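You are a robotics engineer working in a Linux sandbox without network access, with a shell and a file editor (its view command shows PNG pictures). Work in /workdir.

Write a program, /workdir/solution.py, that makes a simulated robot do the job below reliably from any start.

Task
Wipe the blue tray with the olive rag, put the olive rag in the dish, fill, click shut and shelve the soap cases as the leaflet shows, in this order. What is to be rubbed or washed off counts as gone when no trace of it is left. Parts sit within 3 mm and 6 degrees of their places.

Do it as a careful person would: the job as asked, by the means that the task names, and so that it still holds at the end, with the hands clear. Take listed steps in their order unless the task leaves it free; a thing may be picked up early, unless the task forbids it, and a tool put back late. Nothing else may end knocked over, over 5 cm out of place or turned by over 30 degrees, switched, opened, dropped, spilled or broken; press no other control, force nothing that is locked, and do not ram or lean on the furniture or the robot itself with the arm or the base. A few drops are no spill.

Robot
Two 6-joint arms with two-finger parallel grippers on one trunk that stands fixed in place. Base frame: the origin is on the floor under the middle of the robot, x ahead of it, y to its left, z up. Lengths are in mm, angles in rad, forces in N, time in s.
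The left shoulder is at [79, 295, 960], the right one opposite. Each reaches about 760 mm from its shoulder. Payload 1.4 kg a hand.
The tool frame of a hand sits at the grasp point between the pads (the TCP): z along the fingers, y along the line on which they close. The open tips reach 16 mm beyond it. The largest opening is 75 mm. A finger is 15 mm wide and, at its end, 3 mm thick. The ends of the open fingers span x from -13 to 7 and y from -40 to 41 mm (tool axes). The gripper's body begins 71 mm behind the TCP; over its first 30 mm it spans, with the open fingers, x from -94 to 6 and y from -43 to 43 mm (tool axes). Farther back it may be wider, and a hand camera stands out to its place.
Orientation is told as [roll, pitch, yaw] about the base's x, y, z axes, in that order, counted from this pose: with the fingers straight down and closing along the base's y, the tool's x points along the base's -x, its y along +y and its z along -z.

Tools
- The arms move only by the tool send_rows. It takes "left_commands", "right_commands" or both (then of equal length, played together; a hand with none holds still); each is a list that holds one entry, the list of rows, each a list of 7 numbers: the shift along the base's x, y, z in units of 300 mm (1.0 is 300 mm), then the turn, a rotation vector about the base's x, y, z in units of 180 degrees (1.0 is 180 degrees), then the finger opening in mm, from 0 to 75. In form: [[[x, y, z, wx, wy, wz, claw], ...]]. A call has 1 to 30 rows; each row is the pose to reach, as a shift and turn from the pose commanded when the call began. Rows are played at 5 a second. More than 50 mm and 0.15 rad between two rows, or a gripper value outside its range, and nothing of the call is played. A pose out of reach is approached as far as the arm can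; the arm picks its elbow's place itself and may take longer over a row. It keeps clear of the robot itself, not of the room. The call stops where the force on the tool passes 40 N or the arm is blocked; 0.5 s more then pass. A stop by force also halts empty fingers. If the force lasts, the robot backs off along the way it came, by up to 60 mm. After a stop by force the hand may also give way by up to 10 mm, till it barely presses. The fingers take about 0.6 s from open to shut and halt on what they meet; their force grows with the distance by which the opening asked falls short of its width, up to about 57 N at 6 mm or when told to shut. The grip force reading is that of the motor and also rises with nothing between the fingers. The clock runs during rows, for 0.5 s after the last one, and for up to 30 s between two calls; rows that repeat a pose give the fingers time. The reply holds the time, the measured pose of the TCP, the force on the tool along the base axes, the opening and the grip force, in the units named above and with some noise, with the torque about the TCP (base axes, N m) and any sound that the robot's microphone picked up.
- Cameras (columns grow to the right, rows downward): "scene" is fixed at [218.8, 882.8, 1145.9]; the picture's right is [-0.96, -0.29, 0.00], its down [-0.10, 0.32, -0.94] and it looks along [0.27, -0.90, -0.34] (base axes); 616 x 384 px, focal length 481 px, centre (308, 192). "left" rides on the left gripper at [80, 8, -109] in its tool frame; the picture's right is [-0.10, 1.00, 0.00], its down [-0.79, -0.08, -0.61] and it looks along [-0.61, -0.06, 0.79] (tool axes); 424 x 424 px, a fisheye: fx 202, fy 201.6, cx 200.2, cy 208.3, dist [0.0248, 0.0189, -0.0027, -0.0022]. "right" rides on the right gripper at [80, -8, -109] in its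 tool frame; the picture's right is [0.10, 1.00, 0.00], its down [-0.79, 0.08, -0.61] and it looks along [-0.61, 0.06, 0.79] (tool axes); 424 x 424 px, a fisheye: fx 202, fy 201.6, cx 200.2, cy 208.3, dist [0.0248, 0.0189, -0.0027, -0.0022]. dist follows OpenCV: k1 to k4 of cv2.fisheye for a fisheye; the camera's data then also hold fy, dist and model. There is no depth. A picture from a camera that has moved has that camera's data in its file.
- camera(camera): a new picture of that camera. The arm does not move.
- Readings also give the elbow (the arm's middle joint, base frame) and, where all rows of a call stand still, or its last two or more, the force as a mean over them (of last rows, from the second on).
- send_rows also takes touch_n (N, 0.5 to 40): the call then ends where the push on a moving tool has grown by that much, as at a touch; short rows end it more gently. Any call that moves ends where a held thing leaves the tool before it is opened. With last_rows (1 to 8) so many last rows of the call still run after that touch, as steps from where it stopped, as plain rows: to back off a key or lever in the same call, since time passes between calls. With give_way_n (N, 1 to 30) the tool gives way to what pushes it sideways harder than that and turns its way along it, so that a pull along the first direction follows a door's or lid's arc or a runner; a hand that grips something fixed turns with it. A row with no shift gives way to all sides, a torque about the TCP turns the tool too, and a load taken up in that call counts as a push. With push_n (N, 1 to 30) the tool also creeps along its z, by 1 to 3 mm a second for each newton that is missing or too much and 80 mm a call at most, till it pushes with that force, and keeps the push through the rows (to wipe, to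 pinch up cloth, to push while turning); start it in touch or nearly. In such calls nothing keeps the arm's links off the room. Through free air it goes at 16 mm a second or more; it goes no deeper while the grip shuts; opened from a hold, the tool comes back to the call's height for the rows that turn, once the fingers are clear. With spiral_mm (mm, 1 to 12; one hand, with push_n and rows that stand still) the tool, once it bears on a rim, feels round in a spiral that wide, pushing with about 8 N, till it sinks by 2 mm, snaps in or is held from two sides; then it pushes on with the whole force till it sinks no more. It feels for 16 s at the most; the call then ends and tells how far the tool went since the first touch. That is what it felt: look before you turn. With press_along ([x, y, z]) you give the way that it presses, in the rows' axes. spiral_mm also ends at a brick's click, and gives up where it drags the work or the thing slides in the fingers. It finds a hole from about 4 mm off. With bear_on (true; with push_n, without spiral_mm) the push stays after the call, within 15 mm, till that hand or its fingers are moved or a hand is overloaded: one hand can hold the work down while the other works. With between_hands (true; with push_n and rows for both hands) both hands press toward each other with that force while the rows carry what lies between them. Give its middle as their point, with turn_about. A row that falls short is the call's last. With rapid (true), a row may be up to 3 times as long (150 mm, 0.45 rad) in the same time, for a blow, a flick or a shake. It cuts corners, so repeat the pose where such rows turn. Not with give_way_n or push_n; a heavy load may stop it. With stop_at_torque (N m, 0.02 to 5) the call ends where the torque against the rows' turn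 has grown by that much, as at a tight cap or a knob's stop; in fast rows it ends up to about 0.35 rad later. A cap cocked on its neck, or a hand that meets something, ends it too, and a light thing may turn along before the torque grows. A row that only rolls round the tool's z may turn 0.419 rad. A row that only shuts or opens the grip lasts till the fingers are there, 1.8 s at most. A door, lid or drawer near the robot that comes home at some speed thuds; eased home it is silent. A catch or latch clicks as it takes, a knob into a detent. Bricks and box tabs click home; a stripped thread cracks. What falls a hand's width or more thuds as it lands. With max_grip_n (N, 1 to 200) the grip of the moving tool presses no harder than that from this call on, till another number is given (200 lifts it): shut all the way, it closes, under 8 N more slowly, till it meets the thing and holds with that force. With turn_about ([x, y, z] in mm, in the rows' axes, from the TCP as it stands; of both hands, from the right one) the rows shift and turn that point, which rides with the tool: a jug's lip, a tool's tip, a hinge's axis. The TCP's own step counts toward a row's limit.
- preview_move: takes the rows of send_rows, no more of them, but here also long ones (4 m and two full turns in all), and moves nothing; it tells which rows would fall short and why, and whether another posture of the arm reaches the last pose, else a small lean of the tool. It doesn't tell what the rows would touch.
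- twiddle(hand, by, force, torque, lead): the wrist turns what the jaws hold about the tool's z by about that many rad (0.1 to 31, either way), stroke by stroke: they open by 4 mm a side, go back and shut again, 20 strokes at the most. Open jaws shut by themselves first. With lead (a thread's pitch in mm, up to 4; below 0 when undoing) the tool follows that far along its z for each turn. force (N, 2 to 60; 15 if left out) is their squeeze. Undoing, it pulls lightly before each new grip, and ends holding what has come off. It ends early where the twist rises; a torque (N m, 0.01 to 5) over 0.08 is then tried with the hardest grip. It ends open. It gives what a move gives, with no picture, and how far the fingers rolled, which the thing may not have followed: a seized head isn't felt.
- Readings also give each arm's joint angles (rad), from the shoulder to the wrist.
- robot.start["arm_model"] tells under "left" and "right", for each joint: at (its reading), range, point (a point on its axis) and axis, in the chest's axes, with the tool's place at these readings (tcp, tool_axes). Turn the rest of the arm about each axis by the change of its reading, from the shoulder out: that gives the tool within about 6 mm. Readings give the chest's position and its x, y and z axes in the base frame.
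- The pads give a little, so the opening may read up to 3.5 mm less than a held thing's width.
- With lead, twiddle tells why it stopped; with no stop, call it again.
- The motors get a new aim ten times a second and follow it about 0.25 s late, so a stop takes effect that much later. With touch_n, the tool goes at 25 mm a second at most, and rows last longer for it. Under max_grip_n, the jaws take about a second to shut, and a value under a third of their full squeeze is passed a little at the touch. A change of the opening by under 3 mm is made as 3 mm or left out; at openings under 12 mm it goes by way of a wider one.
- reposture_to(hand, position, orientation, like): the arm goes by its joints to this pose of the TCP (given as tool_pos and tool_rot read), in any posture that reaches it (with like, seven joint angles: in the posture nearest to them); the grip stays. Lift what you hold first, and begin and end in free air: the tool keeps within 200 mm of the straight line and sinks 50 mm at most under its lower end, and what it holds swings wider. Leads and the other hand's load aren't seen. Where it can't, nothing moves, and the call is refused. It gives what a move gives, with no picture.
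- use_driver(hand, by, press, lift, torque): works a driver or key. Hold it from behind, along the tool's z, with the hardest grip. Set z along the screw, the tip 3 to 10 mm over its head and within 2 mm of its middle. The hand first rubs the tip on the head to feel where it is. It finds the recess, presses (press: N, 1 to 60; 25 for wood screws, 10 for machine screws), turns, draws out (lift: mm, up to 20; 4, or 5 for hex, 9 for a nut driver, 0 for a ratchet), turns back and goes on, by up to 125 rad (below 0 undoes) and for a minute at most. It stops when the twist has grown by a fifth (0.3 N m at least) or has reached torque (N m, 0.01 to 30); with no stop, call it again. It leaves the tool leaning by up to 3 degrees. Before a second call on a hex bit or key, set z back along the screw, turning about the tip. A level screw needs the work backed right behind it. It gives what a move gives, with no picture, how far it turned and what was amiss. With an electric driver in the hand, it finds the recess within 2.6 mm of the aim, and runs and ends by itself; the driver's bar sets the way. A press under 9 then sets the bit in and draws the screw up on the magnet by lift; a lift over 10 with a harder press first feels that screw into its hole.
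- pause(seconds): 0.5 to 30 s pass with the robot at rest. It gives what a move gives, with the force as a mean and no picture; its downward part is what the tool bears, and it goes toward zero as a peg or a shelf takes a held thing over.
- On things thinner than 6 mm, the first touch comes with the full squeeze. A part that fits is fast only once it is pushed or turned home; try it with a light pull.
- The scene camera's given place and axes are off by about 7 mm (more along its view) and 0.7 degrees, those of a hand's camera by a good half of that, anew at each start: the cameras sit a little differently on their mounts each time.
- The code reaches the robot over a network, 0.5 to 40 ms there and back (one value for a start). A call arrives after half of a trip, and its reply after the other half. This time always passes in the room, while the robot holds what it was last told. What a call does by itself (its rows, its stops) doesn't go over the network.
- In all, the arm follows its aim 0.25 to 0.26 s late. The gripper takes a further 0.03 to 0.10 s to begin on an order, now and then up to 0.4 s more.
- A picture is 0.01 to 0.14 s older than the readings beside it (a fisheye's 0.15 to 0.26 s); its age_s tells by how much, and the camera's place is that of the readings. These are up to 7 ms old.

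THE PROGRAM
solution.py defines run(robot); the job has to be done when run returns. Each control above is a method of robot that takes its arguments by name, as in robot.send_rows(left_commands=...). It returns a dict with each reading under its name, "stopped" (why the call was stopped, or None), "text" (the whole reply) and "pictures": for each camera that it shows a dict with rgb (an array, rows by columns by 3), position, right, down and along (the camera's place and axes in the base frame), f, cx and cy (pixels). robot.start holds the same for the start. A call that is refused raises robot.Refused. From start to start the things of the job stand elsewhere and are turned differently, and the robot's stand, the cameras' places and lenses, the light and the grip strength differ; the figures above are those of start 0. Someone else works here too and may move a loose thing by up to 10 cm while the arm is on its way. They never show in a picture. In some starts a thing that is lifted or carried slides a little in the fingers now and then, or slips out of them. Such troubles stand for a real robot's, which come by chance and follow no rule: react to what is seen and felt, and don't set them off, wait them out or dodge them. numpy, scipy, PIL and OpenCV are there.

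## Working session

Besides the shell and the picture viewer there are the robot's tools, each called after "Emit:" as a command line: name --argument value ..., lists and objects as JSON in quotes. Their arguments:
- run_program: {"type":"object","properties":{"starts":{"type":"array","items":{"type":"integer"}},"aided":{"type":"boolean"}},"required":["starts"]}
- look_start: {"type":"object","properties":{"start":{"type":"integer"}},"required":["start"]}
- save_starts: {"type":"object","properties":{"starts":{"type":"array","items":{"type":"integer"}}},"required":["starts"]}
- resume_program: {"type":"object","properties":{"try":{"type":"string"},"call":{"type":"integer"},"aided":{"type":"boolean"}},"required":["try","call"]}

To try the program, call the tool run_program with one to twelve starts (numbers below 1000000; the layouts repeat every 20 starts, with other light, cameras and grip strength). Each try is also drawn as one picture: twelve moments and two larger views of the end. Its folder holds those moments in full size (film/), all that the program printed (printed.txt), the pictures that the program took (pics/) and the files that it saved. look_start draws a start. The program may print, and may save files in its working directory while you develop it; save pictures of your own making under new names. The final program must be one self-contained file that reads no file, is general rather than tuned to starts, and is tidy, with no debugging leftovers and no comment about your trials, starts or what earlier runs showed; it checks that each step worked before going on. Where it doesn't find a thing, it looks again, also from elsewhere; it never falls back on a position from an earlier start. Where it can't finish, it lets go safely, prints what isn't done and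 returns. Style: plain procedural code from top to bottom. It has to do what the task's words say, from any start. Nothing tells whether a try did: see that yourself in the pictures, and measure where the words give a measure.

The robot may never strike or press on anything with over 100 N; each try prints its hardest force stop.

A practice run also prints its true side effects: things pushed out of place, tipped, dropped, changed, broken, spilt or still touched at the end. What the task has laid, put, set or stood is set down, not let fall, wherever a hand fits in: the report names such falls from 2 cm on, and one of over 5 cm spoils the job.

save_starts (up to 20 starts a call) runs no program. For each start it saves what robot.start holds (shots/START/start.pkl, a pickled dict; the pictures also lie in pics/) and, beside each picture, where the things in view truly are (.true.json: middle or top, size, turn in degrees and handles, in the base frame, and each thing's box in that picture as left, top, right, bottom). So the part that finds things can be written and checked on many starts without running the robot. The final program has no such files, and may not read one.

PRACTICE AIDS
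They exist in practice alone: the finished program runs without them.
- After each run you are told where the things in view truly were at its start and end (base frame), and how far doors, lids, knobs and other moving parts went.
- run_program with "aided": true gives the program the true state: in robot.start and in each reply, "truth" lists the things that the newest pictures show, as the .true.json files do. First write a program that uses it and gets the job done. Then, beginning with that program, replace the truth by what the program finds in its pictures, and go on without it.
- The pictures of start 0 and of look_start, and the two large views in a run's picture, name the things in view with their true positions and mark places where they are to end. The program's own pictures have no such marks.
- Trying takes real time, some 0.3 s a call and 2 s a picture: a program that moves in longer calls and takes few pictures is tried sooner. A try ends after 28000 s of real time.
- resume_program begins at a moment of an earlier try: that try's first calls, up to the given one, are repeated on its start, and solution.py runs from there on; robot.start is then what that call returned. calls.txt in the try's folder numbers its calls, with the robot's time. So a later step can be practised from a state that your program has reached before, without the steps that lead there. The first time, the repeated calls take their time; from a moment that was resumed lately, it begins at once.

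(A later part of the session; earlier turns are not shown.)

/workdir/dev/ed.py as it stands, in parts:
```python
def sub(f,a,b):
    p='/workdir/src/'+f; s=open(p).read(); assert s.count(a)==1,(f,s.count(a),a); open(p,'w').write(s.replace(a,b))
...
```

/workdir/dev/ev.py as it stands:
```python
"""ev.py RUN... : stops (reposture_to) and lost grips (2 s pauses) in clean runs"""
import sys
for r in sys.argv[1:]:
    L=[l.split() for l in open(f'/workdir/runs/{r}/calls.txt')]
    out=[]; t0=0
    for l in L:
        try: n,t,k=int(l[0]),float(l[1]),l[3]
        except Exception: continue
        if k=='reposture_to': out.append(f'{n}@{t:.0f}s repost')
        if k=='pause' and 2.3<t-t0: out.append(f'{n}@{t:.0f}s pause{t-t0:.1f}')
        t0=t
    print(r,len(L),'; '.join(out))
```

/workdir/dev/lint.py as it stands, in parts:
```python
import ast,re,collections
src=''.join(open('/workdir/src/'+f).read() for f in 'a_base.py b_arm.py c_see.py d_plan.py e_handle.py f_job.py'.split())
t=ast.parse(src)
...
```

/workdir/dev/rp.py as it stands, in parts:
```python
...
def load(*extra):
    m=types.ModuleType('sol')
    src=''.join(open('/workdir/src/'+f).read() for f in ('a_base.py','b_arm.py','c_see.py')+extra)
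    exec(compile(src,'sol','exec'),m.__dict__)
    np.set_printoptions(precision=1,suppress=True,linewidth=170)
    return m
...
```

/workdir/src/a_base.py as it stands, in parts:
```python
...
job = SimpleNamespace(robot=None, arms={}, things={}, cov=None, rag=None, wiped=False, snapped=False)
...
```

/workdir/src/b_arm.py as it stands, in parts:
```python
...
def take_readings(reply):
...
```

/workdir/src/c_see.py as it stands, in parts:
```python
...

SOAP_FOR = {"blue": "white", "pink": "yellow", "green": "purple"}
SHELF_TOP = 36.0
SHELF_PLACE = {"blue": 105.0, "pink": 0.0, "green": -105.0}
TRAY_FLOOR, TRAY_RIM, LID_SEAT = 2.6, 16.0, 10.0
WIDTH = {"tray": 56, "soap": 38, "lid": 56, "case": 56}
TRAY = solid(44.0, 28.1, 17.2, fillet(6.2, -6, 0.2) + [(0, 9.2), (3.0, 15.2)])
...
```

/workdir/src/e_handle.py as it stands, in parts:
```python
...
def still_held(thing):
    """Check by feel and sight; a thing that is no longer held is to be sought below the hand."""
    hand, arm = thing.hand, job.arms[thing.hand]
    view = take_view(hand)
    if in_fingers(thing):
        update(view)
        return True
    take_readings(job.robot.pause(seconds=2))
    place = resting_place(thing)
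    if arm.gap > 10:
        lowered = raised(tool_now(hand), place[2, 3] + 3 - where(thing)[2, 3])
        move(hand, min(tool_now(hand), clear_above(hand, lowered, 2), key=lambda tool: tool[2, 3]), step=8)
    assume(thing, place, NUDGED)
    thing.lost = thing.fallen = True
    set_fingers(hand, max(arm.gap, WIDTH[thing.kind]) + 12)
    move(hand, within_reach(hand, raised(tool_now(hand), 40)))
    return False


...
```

```bash
cd /workdir; python3 dev/ev.py $(for s in 204 205 206 207 208 209 210 211 212 213; do echo 029_start$s; done) | cut -c1-400
cat > dev/wipechk.py <<'E'
import sys,glob,cv2,numpy as np,os
def pics(r):
    L=[l.split() for l in open(f'/workdir/runs/{r}/calls.txt')]
    calls=[int(l[0]) for l in L if l[-1]=='camera']
    P=sorted([p for p in glob.glob(f'/workdir/runs/{r}/pics/*.png') if not os.path.basename(p).startswith('000')],key=lambda p:int(os.path.basename(p).split('_')[0]))
    return L,list(zip(calls,P))
def crop(p,size=240):
    im=cv2.imread(p); h=cv2.cvtColor(im,cv2.COLOR_BGR2HSV)
    m=np.uint8((h[...,0]>98)&(h[...,0]<122)&(h[...,1]>110)&(h[...,2]>40)); m=cv2.morphologyEx(m,cv2.MORPH_OPEN,np.ones((3,3)))
    n,lab,st,c=cv2.connectedComponentsWithStats(m); i=1+np.argmax(st[1:,4]); x,y,w,hh,a=st[i]
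    s=max(w,hh)//2+5
    return cv2.resize(cv2.getRectSubPix(im,(2*int(s),2*int(s)),(float(x+w/2),float(y+hh/2))),(size,size),interpolation=cv2.INTER_CUBIC),a
if __name__=='__main__':
    ims=[]
    for r in sys.argv[1:]:
        L,P=pics(r); k=''.join('s' if l[-1]=='send_rows' else '.' for l in L)
        T=[float(l[1]) for l in L]
        ends=[i+17 for i in range(1,len(k)-17) if k[i:i+17]=='s'*17 and T[i+16]-T[i]>22]
        e=max(x for x in ends if x<ends[0]+120)
        before=max((crop(p,150) for c,p in P if c<ends[0]-10),key=lambda t:t[1])[0]
        after=crop(next(p for c,p in P if c>e and 'right' in p),150)[0]
        im=np.hstack([before,after]); cv2.putText(im,r[-3:],(3,14),0,.5,(0,255,255),1,cv2.LINE_AA); ims.append(im)
    while len(ims)%5: ims.append(np.zeros_like(ims[0]))
    cv2.imwrite('/workdir/view/s.png',np.vstack([np.hstack(ims[i:i+5]) for i in range(0,len(ims),5)]))
E
python3 dev/wipechk.py $(cd runs; ls -d 028_* 029_*)
```

```text
029_start204 937 
029_start205 855 612@724s repost; 617@729s pause2.5; 743@874s repost; 748@879s pause2.5
029_start206 753 265@319s repost; 465@546s repost
029_start207 919 
029_start208 716 
029_start209 914 54@75s repost; 121@166s repost; 125@171s pause2.6; 290@351s pause2.6; 796@897s repost; 799@901s pause2.6
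029_start210 803 
029_start211 766 
029_start212 693 
029_start213 801 211@270s pause3.6Traceback (most recent call last):
  File "/workdir/dev/wipechk.py", line 20, in <module>
    before=max((crop(p,150) for c,p in P if c<ends[0]-10),key=lambda t:t[1])[0]
           ~~~^^^^^^^^^^^^^^^^^^^^^^^^^^^^^^^^^^^^^^^^^^^^^^^^^^^^^^^^^^^^^^
  File "/workdir/dev/wipechk.py", line 20, in <genexpr>
    before=max((crop(p,150) for c,p in P if c<ends[0]-10),key=lambda t:t[1])[0]
                ~~~~^^^^^^^
  File "/workdir/dev/wipechk.py", line 10, in crop
    n,lab,st,c=cv2.connectedComponentsWithStats(m); i=1+np.argmax(st[1:,4]); x,y,w,hh,a=st[i]
                                                        ~~~~~~~~~^^^^^^^^^^
    return _wrapfunc(a, 'argmax', axis=axis, out=out, **kwds)
    return bound(*args, **kwds)
ValueError: attempt to get argmax of an empty sequence
```

View /workdir/view/s.png

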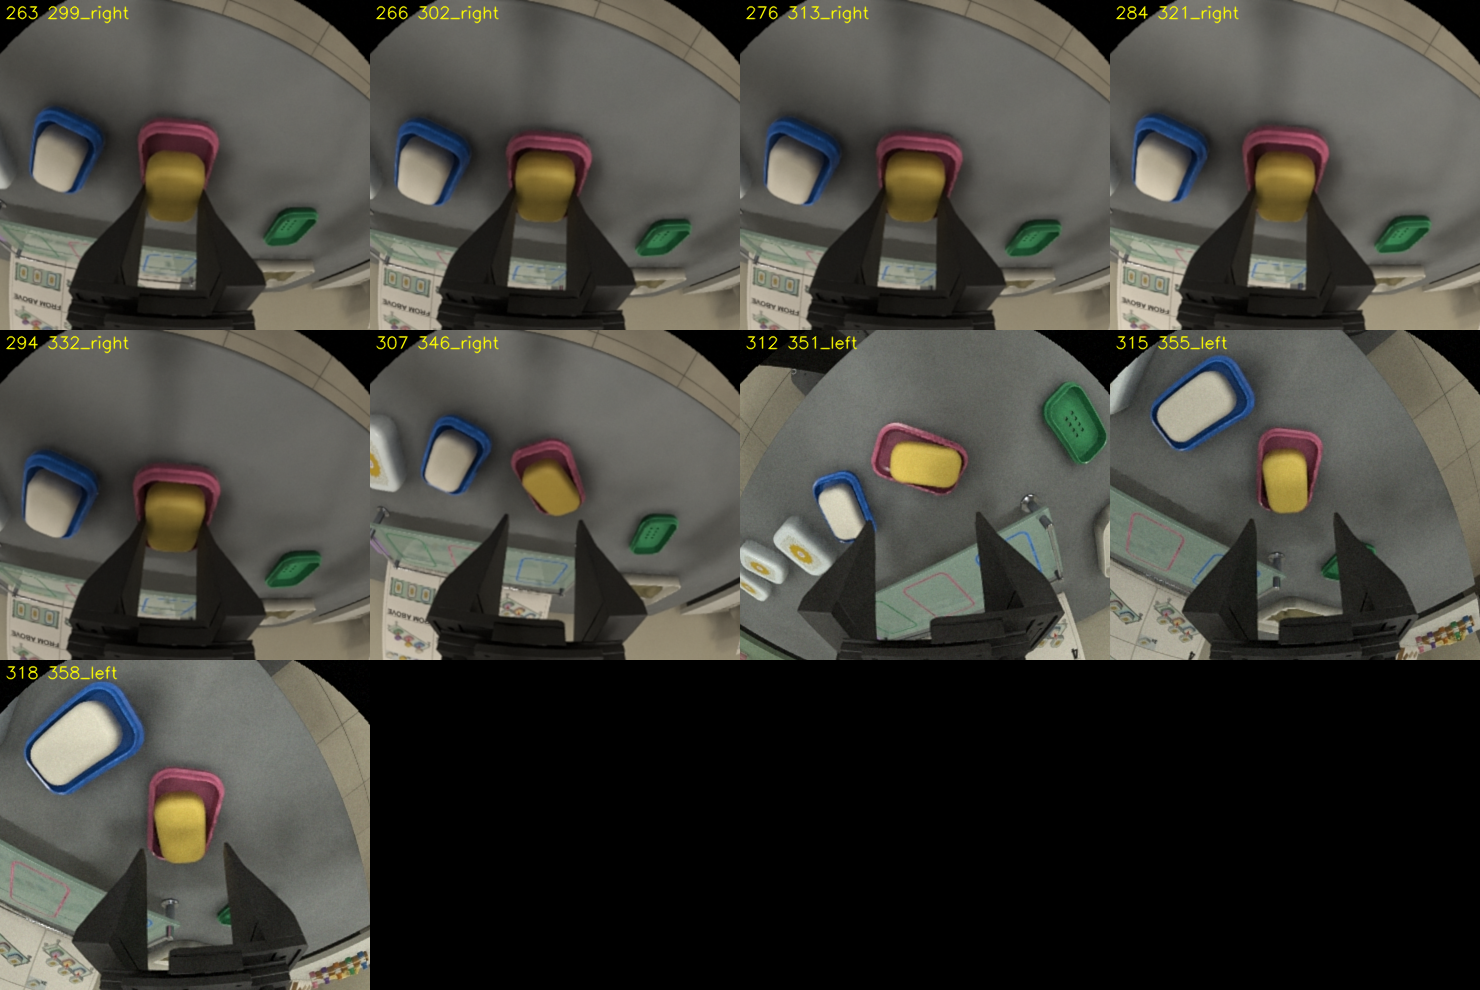

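```bash
cd /workdir; sed -i 's/    n,lab,st,c=cv2.connectedComponentsWithStats(m); /    m[0,0]=1; n,lab,st,c=cv2.connectedComponentsWithStats(m); /' dev/wipechk.py; python3 dev/wipechk.py $(cd runs; ls -d 028_* 029_*) && echo ok
```

```text
ok
```

View /workdir/view/s.png

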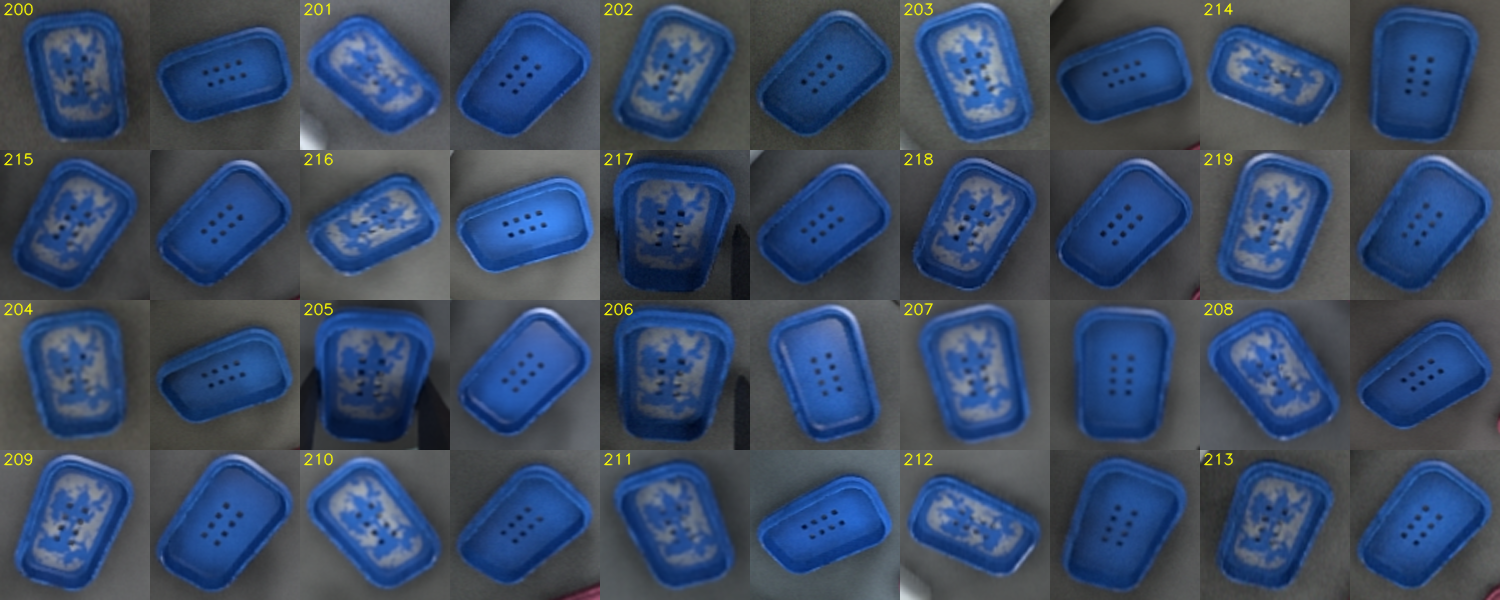

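```bash
cd /workdir; cat > dev/soapchk.py <<'E'
from wipechk import *
H={'blue':(98,122),'pink':(159,179),'green':(60,83)}
ims=[]
for r in sys.argv[1:]:
    L,P=pics(r); best={}
    for c,p in P:
        im=cv2.imread(p); h=cv2.cvtColor(im,cv2.COLOR_BGR2HSV)
        for k,(a,b) in H.items():
            m=np.uint8((h[...,0]>=a)&(h[...,0]<=b)&(h[...,1]>100)&(h[...,2]>25)); m=cv2.morphologyEx(m,cv2.MORPH_CLOSE,np.ones((3,3)))
            cs=cv2.findContours(m,cv2.RETR_EXTERNAL,cv2.CHAIN_APPROX_NONE)[0]
            if not cs: continue
            hull=max((cv2.convexHull(x) for x in cs),key=cv2.contourArea); A=cv2.contourArea(hull)
            x,y,w,hh=cv2.boundingRect(hull)
            ins=cv2.fillConvexPoly(np.zeros_like(m),hull,1)>0
            (cx,cy),(l1,l2),_=cv2.minAreaRect(hull)
            edge=ins&~(cv2.erode(np.uint8(ins),np.ones((5,5)))>0)
            if A>2500 and .25<m[ins].mean()<.65 and m[edge].mean()>.72 and abs(cx-200)<45 and 90<cy<190:
                s=int(max(w,hh)//2+4); best[k]=cv2.resize(cv2.getRectSubPix(im,(2*s,2*s),(x+w/2,y+hh/2)),(120,120),interpolation=cv2.INTER_CUBIC)
    im=np.hstack([best.get(k,np.zeros((120,120,3),np.uint8)) for k in H]+[np.zeros((120,6,3),np.uint8)]); cv2.putText(im,r[-3:],(3,14),0,.5,(0,255,255),1,cv2.LINE_AA); ims.append(im)
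while len(ims)%4: ims.append(np.zeros_like(ims[0]))
cv2.imwrite('/workdir/view/s.png',np.vstack([np.hstack(ims[i:i+4]) for i in range(0,len(ims),4)]))
ims=[]
for r in sys.argv[1:]:
    L,P=pics(r); im=cv2.imread(P[-2][1])[50:230,50:350].copy(); cv2.putText(im,r[-3:],(3,14),0,.5,(0,255,255),1,cv2.LINE_AA); ims.append(im)
while len(ims)%5: ims.append(np.zeros_like(ims[0]))
cv2.imwrite('/workdir/view/s2.png',np.vstack([np.hstack(ims[i:i+5]) for i in range(0,len(ims),5)]))
E
cd dev; python3 soapchk.py $(cd ../runs; ls -d 028_* 029_*) && echo ok
```

```text
ok
```

View /workdir/view/s.png

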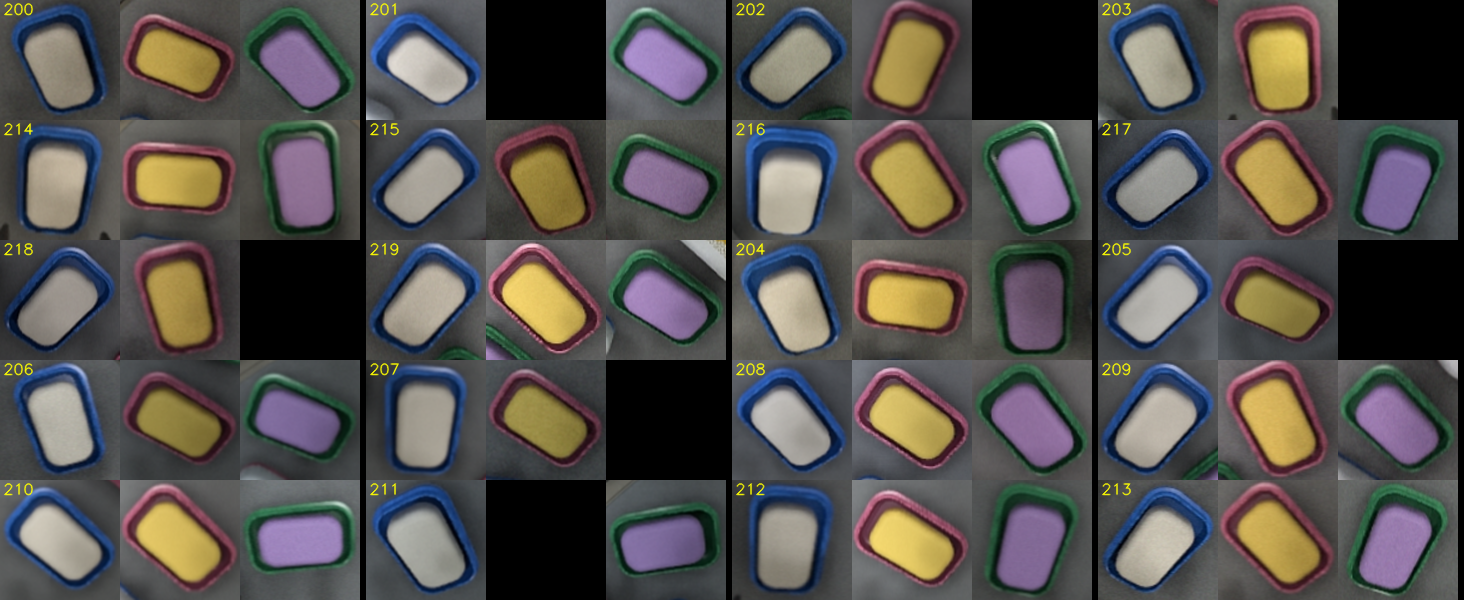

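View /workdir/view/s2.png

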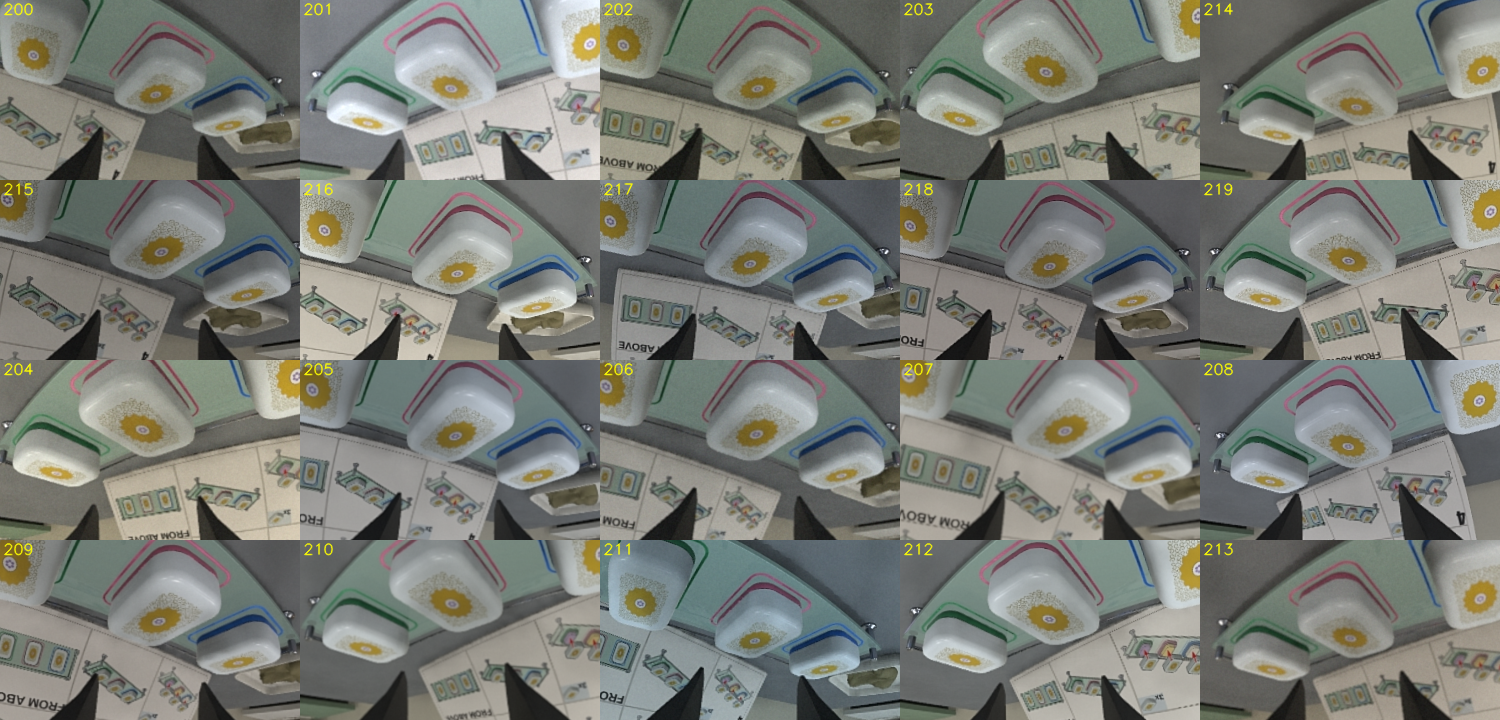

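```bash
cd /workdir/dev; sed -e 's/h\[...,1\]>100/h[...,1]>70/; s/m\[edge\].mean()>.72/m[edge].mean()>.55/; s/A>2500/A>2000/; s/(159,179)/(155,179)/; s/(60,83)/(55,88)/; s/90<cy<190/70<cy<190/' soapchk.py > soapchk2.py; python3 soapchk2.py 028_start201 028_start202 028_start203 028_start218 029_start205 029_start207 029_start211; cp ../view/s.png ../view/a.png
python3 - <<'E'
from wipechk import *
rows=[]
for r,n in (('028_start217',95),('028_start218',87),('029_start209',54),('029_start206',265),('029_start206',465),('029_start209',290),('029_start213',211),('029_start205',612),('029_start205',743),('029_start209',121),('029_start209',796),('028_start200',1003)):
    L,P=pics(r); i=max(k for k,(c,p) in enumerate(P) if c<n-(1 if n in(290,211) else 0))
    ims=[]
    for c,p in P[i:i+3]:
        im=cv2.resize(cv2.imread(p)[10:310,40:360],(166,156),interpolation=cv2.INTER_AREA); cv2.putText(im,f'{r[-3:]}:{c}',(3,12),0,.42,(0,255,255),1,cv2.LINE_AA); ims.append(im)
    rows.append(np.hstack(ims+[np.zeros((156,8,3),np.uint8)]))
cv2.imwrite('/workdir/view/s.png',np.vstack([np.hstack(rows[i:i+3]) for i in range(0,12,3)]))
E
```

```text
(no output)
```

View /workdir/view/a.png

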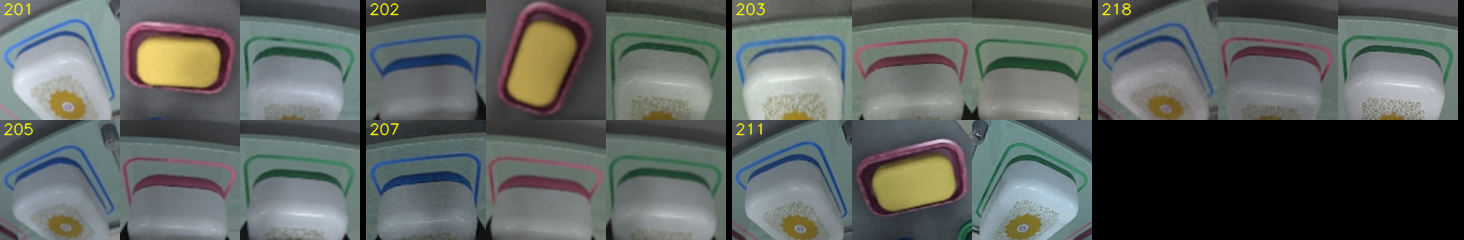

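View /workdir/view/s.png

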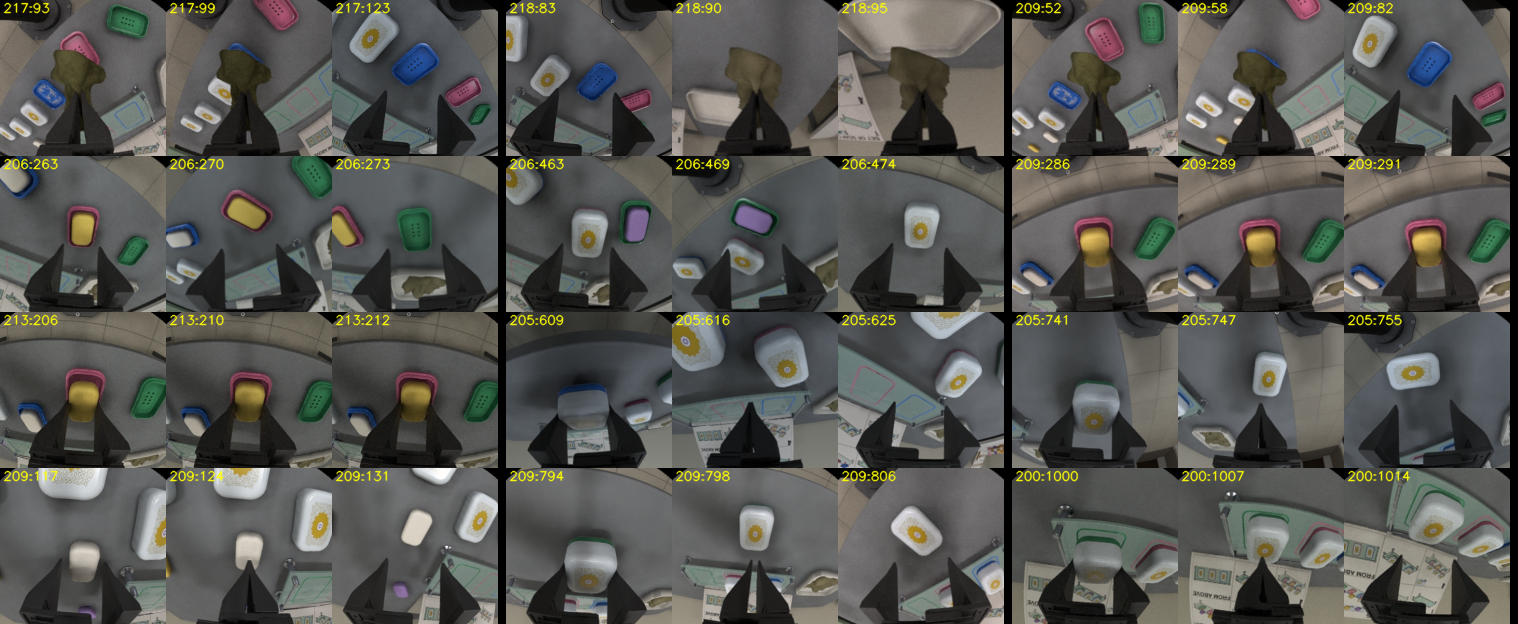

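```bash
cd /workdir/dev; cat > soapchk.py <<'E'
"""soapchk.py RUN... : last near view of each filled tray (s.png), and the shelf at the end (s2.png)"""
from wipechk import *
H={'blue':(98,122),'pink':(155,179),'green':(55,88)}
def soap(h,k):
    if k=='pink': return (h[...,0]>14)&(h[...,0]<32)&(h[...,1]>100)
    if k=='green': return (h[...,0]>125)&(h[...,0]<152)&(h[...,1]>40)
    return (h[...,1]<70)&(h[...,2]>110)
ims=[]
for r in sys.argv[1:]:
    L,P=pics(r); best={}
    for c,p in P:
        im=cv2.imread(p); h=cv2.cvtColor(cv2.blur(im,(2,2)),cv2.COLOR_BGR2HSV)
        for k,(a,b) in H.items():
            m=np.uint8((h[...,0]>=a)&(h[...,0]<=b)&(h[...,1]>80)&(h[...,2]>15))
            s=cv2.morphologyEx(np.uint8(soap(h,k)),cv2.MORPH_OPEN,np.ones((7,7)))
            n,lab,st,cen=cv2.connectedComponentsWithStats(s)
            for i in range(1,n):
                if not(1000<st[i,4]<5000 and abs(cen[i][0]-200)<50 and 80<cen[i][1]<175): continue
                o=np.uint8(lab==i); ring=cv2.dilate(o,np.ones((13,13)))>cv2.dilate(o,np.ones((5,5)))
                if m[ring].mean()>.45:
                    z=int(max(st[i,2:4])*.8); best[k]=cv2.resize(cv2.getRectSubPix(im,(2*z,2*z),tuple(map(float,cen[i]))),(120,120),interpolation=cv2.INTER_CUBIC)
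    im=np.hstack([best.get(k,np.zeros((120,120,3),np.uint8)) for k in H]+[np.zeros((120,6,3),np.uint8)]); cv2.putText(im,r[-3:],(3,14),0,.5,(0,255,255),1,cv2.LINE_AA); ims.append(im)
while len(ims)%4: ims.append(np.zeros_like(ims[0]))
cv2.imwrite('/workdir/view/s.png',np.vstack([np.hstack(ims[i:i+4]) for i in range(0,len(ims),4)]))
ims=[]
for r in sys.argv[1:]:
    L,P=pics(r); im=cv2.imread(P[-2][1])[40:220,50:350].copy(); cv2.putText(im,r[-3:],(3,14),0,.5,(0,255,255),1,cv2.LINE_AA); ims.append(im)
while len(ims)%5: ims.append(np.zeros_like(ims[0]))
cv2.imwrite('/workdir/view/s2.png',np.vstack([np.hstack(ims[i:i+5]) for i in range(0,len(ims),5)]))
E
python3 soapchk.py 028_start202 028_start203 028_start218 029_start205 029_start207; cd ..; cp solution.py solution_clean_v1.py; grep -nE '^\s*#' solution.py | grep -v -- '------' | cut -c1-170
```

```text
111:# Errors of an arm's readings: joint zeros, joint scales, its seat, and a local remainder.
117:# The wrist's place in the tool frame, and the links in the arm's plane as up + forward * 1j.
264:            # A stop sets the commands of both arms to their readings.
385:# Edges of the two open fingers as the left camera sees them (tool frame); the right is their mirror.
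393:# Ranges of hue (degrees), saturation and value, where the table's grey has the value 100.
398:# Spreads of a thing's pose, in its own frame: what it may do between pictures, and after a mishap.
731:# For each kind: the height at which to seek its colour, and the least and most area (mm2).
734:# Turns (degrees) from a patch's long side at which a thing is sought, and with them leans for a fallen one.
956:# How far above a thing's underside the fingertips take it, and with what force.
962:# The fingers' opening for the two ways of dragging a thing.
1103:        # What stands on its edge topples when it is drawn sideways.
1322:        # It has slid too far to be carried safely.
1381:        # The fingers stay above the tray's rim. From steep ones a soap lands a little long.
1387:    # A short way down is made mostly by the shoulder, which also draws the hand in.
1467:        # The fingertips are inside the tray's rim, and would take the tray along.
1539:# Half the length and width of the part of the dish's floor that the fingers can work on, and its height.
```

View /workdir/view/s.png

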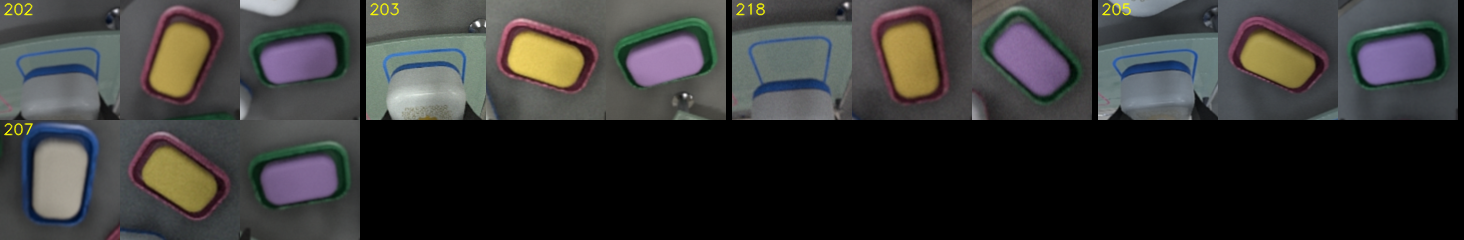

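```bash
cd /workdir; python3 - <<'E'
import glob,re,numpy as np
last=[];errs=[]
for f in sorted(glob.glob('runs/02[4-7]_*/trace.txt')):
    cur=None;d={}
    for l in open(f):
        m=re.search(r'> soap_offset (\w+) tray',l)
        if m: cur=m[1]
        m=re.search(r'TRUE soap in tray \[(.*?)\] (\S+) (\S+) seen \[(.*?)\]',l)
        if m:
            t=np.array(m[1].split(),float); s=np.array(m[4].split(),float)
            if np.linalg.norm(s)<8: errs.append(t-s); d[cur]=(t,s,(float(m[3])+90)%180-90)
    for k,(t,s,y) in d.items(): last.append((np.linalg.norm(t),np.linalg.norm(s),y,f[5:17],k))
errs=np.array(errs); print(len(errs),'true-seen mean',errs.mean(0),'sd',errs.std(0),'(rounding alone gives 0.41)')
last.sort(reverse=True); print(len(last)); 
for x in last[:10]: print('true %.2f seen %.2f yaw %.0f'%x[:3],x[3:])
print(np.percentile([x[0] for x in last],[50,90]),np.percentile([x[1] for x in last],[50,90,100]))
# shelf
rows={}
for f in sorted(glob.glob('runs/02[0-7]_*/trace.txt')):
    lay=int(re.search(r'start(\d+)',f)[1])%20; cur=None
    for l in open(f):
        m=re.search(r'> shelf_offset (\w+) tray',l)
        if m: cur=m[1]
        m=re.search(r'SHELF seen \[(.*?)\] true \(\[(.*?)\], (\S+)\)',l)
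        if m:
            s=np.array(m[1].split(),float); t=np.array(m[2].split(','),float)
            if np.linalg.norm(s[:2])<5 and abs(t[2]-784)<2: rows.setdefault(lay,[]).append((cur,s,t,f[5:17]))
from scipy.optimize import least_squares
Y={'blue':105,'pink':0,'green':-105}; poses={}; allr=[]
for lay,R in sorted(rows.items()):
    def res(p):
        c,s_=np.cos(p[2]),np.sin(p[2]); M=np.array([[c,-s_],[s_,c]])
        return np.concatenate([p[:2]+M@(s[:2]+[0,Y[k]])-t[:2] for k,s,t,_ in R])
    o=least_squares(res,[590,0,0],loss='soft_l1'); poses[lay]=o.x; r=res(o.x).reshape(-1,2); r=r[np.linalg.norm(r,axis=1)<20]; allr.append(r)
    print(lay,np.round(o.x*[1,1,57.3],1),len(R),len({x[3] for x in R}),np.round(r.std(0),2),end=' | ')
import pickle; pickle.dump(poses,open('dev/shelfposes.pkl','wb'))
E
```

```text
180 true-seen mean [-0.04111111 -0.11222222] sd [0.43304976 0.45639354] (rounding alone gives 0.41)
67
true 2.27 seen 1.66 yaw 1 ('027_start112', 'pink')
true 2.26 seen 1.21 yaw 1 ('026_start104', 'blue')
true 2.21 seen 1.90 yaw 0 ('026_start102', 'pink')
true 2.21 seen 1.80 yaw 1 ('024_start22/', 'pink')
true 2.20 seen 1.97 yaw 1 ('026_start102', 'green')
true 2.20 seen 1.86 yaw 0 ('026_start105', 'pink')
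true 2.00 seen 1.49 yaw 0 ('027_start105', 'blue')
true 2.00 seen 1.17 yaw 1 ('027_start107', 'pink')
true 2.00 seen 1.04 yaw 1 ('026_start105', 'blue')
true 1.99 seen 1.40 yaw 3 ('025_start28/', 'pink')
[1.02956301 2.        ] [1.11803399 1.69940922 1.96977156]
0 [ 6.044e+02 -3.600e+00 -2.000e-01] 9 1 [0.19 0.34] | 1 [601.8  43.6   2.7] 12 2 [0.17 0.3 ] | 2 [598.3 -17.5  -0.6] 7 1 [0.3  0.24] | 3 [572.4  81.9   6.2] 19 3 [0.25 0.26] | 4 [600.9  73.2   6.7] 15 2 [0.29 0.21] | 5 [589.2 -82.4  -6.5] 12 2 [0.31 0.26] | 6 [605.5 -70.3  -5.7] 13 2 [0.17 0.25] | 7 [580.1 -42.8  -2.6] 25 4 [0.28 0.22] | 8 [601.5  22.5   2.5] 24 3 [0.33 0.23] | 9 [578.   -8.6  -1.9] 7 1 [0.37 0.23] | 10 [583.7  53.2   4. ] 15 2 [0.3  0.29] | 11 [613.9  -5.  718.1] 13 2 [0.32 0.32] | 12 [586.5  44.9   4. ] 6 1 [0.04 0.35] | 13 [593.9   4.6  -0.8] 19 3 [0.35 0.27] | 14 [ 6.123e+02  3.400e+00 -5.000e-01] 7 1 [0.4  0.35] | 16 [604.1 -24.5  -1.6] 6 1 [0.03 0.23] | 17 [589.9  -6.8   1.1] 6 1 [0.3  0.31] | 19 [ 5.786e+02  7.000e+00 -2.000e-01] 6 1 [0.09 0.19] | 
```

```bash
cd /workdir; cat > dev/endchk.py <<'E'
"""endchk.py "start bx by px py gx gy" ... : true end places against the shelf places measured in aided runs"""
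import sys,pickle,numpy as np
P=pickle.load(open('/workdir/dev/shelfposes.pkl','rb')); worst=0
for a in sys.argv[1:]:
    v=np.array(a.split(),float); n=int(v[0]); T=v[1:].reshape(3,2)
    if n%20 in P: p=P[n%20]; tag=''
    else: d=T[0]-T[2]; p=np.r_[T.mean(0),np.arctan2(-d[0],d[1])]; tag='(row fit only)'
    G=p[:2]+np.outer([105,0,-105],[-np.sin(p[2]),np.cos(p[2])]); e=np.linalg.norm(T-G,axis=1); worst=max(worst,e.max())
    print(n,np.round(e,1),tag,end='; ')
print('\nworst',round(worst,1))
E
python3 dev/endchk.py "214 612 108 612 3 610 -102" "215 597 56 592 -49 586 -153" "216 606 81 604 -26 600 -130" "217 587 98 589 -8 590 -112" "218 618 66 613 -38 609 -144" "219 578 112 579 7 577 -98" "200 605 101 604 -4 603 -109" "201 596 149 604 44 607 -61" "202 597 88 599 -16 597 -122" "203 561 186 571 82 582 -22" "204 587 177 600 73 611 -31" "205 600 22 588 -83 578 -186" "206 614 34 604 -71 595 -175" "207 584 62 579 -43 574 -147" "208 597 128 603 23 605 -82" "209 581 97 579 -9 573 -113" "210 577 157 584 54 591 -51" "211 617 100 613 -6 609 -111" "212 578 150 586 45 593 -61" "213 594 110 593 5 591 -101"
```

```text
214 [1.3 0.5 1.3] ; 215 [0.3 0.5 0.5] (row fit only); 216 [1.1 1.5 1.4] ; 217 [0.9 1.5 1.8] ; 218 [0.3 0.7 0.5] (row fit only); 219 [0.9 0.4 1.3] ; 200 [0.5 0.5 1.1] ; 201 [1.  2.2 0.3] ; 202 [2.5 1.7 0.5] ; 203 [0.3 1.4 1.8] ; 204 [1.8 1.  2.1] ; 205 [1.1 1.3 1. ] ; 206 [1.9 1.7 0.3] ; 207 [0.9 1.1 1.5] ; 208 [0.6 1.6 1.1] ; 209 [0.8 1.1 1.5] ; 210 [1.1 0.9 0.5] ; 211 [0.4 1.3 1.7] ; 212 [1.3 0.5 1.5] ; 213 [1.4 1.  1.7] ; 
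worst 2.5
```

```bash
cd /workdir; python3 - <<'E'
import sys; sys.path.insert(0,'dev')
from ed import *
sub('c_see.py','''SOAP_FOR = {"blue": "white", "pink": "yellow", "green": "purple"}
SHELF_TOP = 36.0
SHELF_PLACE = {"blue": 105.0, "pink": 0.0, "green": -105.0}
TRAY_FLOOR, TRAY_RIM, LID_SEAT = 2.6, 16.0, 10.0
''','''# What the leaflet shows: the soap for each tray, and each case's place along the shelf.
SOAP_FOR = {"blue": "white", "pink": "yellow", "green": "purple"}
SHELF_PLACE = {"blue": 105.0, "pink": 0.0, "green": -105.0}
# The things' measures and shapes.
SHELF_TOP, TRAY_FLOOR, TRAY_RIM, LID_SEAT = 36.0, 2.6, 16.0, 10.0
''')
sub('e_handle.py','''    take_readings(job.robot.pause(seconds=2))
''','''    # What has fallen needs a moment to come to rest.
    take_readings(job.robot.pause(seconds=2))
''')
sub('e_handle.py',"# The fingers stay above the tray's rim. From steep ones a soap lands a little long.","# The fingers stay above the tray's rim, and the aim allows for their tilt.")
E
cd src; cat a_base.py b_arm.py c_see.py d_plan.py e_handle.py f_job.py > ../solution.py; cd ..; python3 dev/lint.py; diff solution.py solution_clean_v1.py
```

```text
unused ['run']
1941 lines
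373d372
< # What the leaflet shows: the soap for each tray, and each case's place along the shelf.
374a374
> SHELF_TOP = 36.0
376,377c376
< # The things' measures and shapes.
< SHELF_TOP, TRAY_FLOOR, TRAY_RIM, LID_SEAT = 36.0, 2.6, 16.0, 10.0
---
> TRAY_FLOOR, TRAY_RIM, LID_SEAT = 2.6, 16.0, 10.0
1349d1347
<     # What has fallen needs a moment to come to rest.
1383c1381
<         # The fingers stay above the tray's rim, and the aim allows for their tilt.
---
>         # The fingers stay above the tray's rim. From steep ones a soap lands a little long.
```

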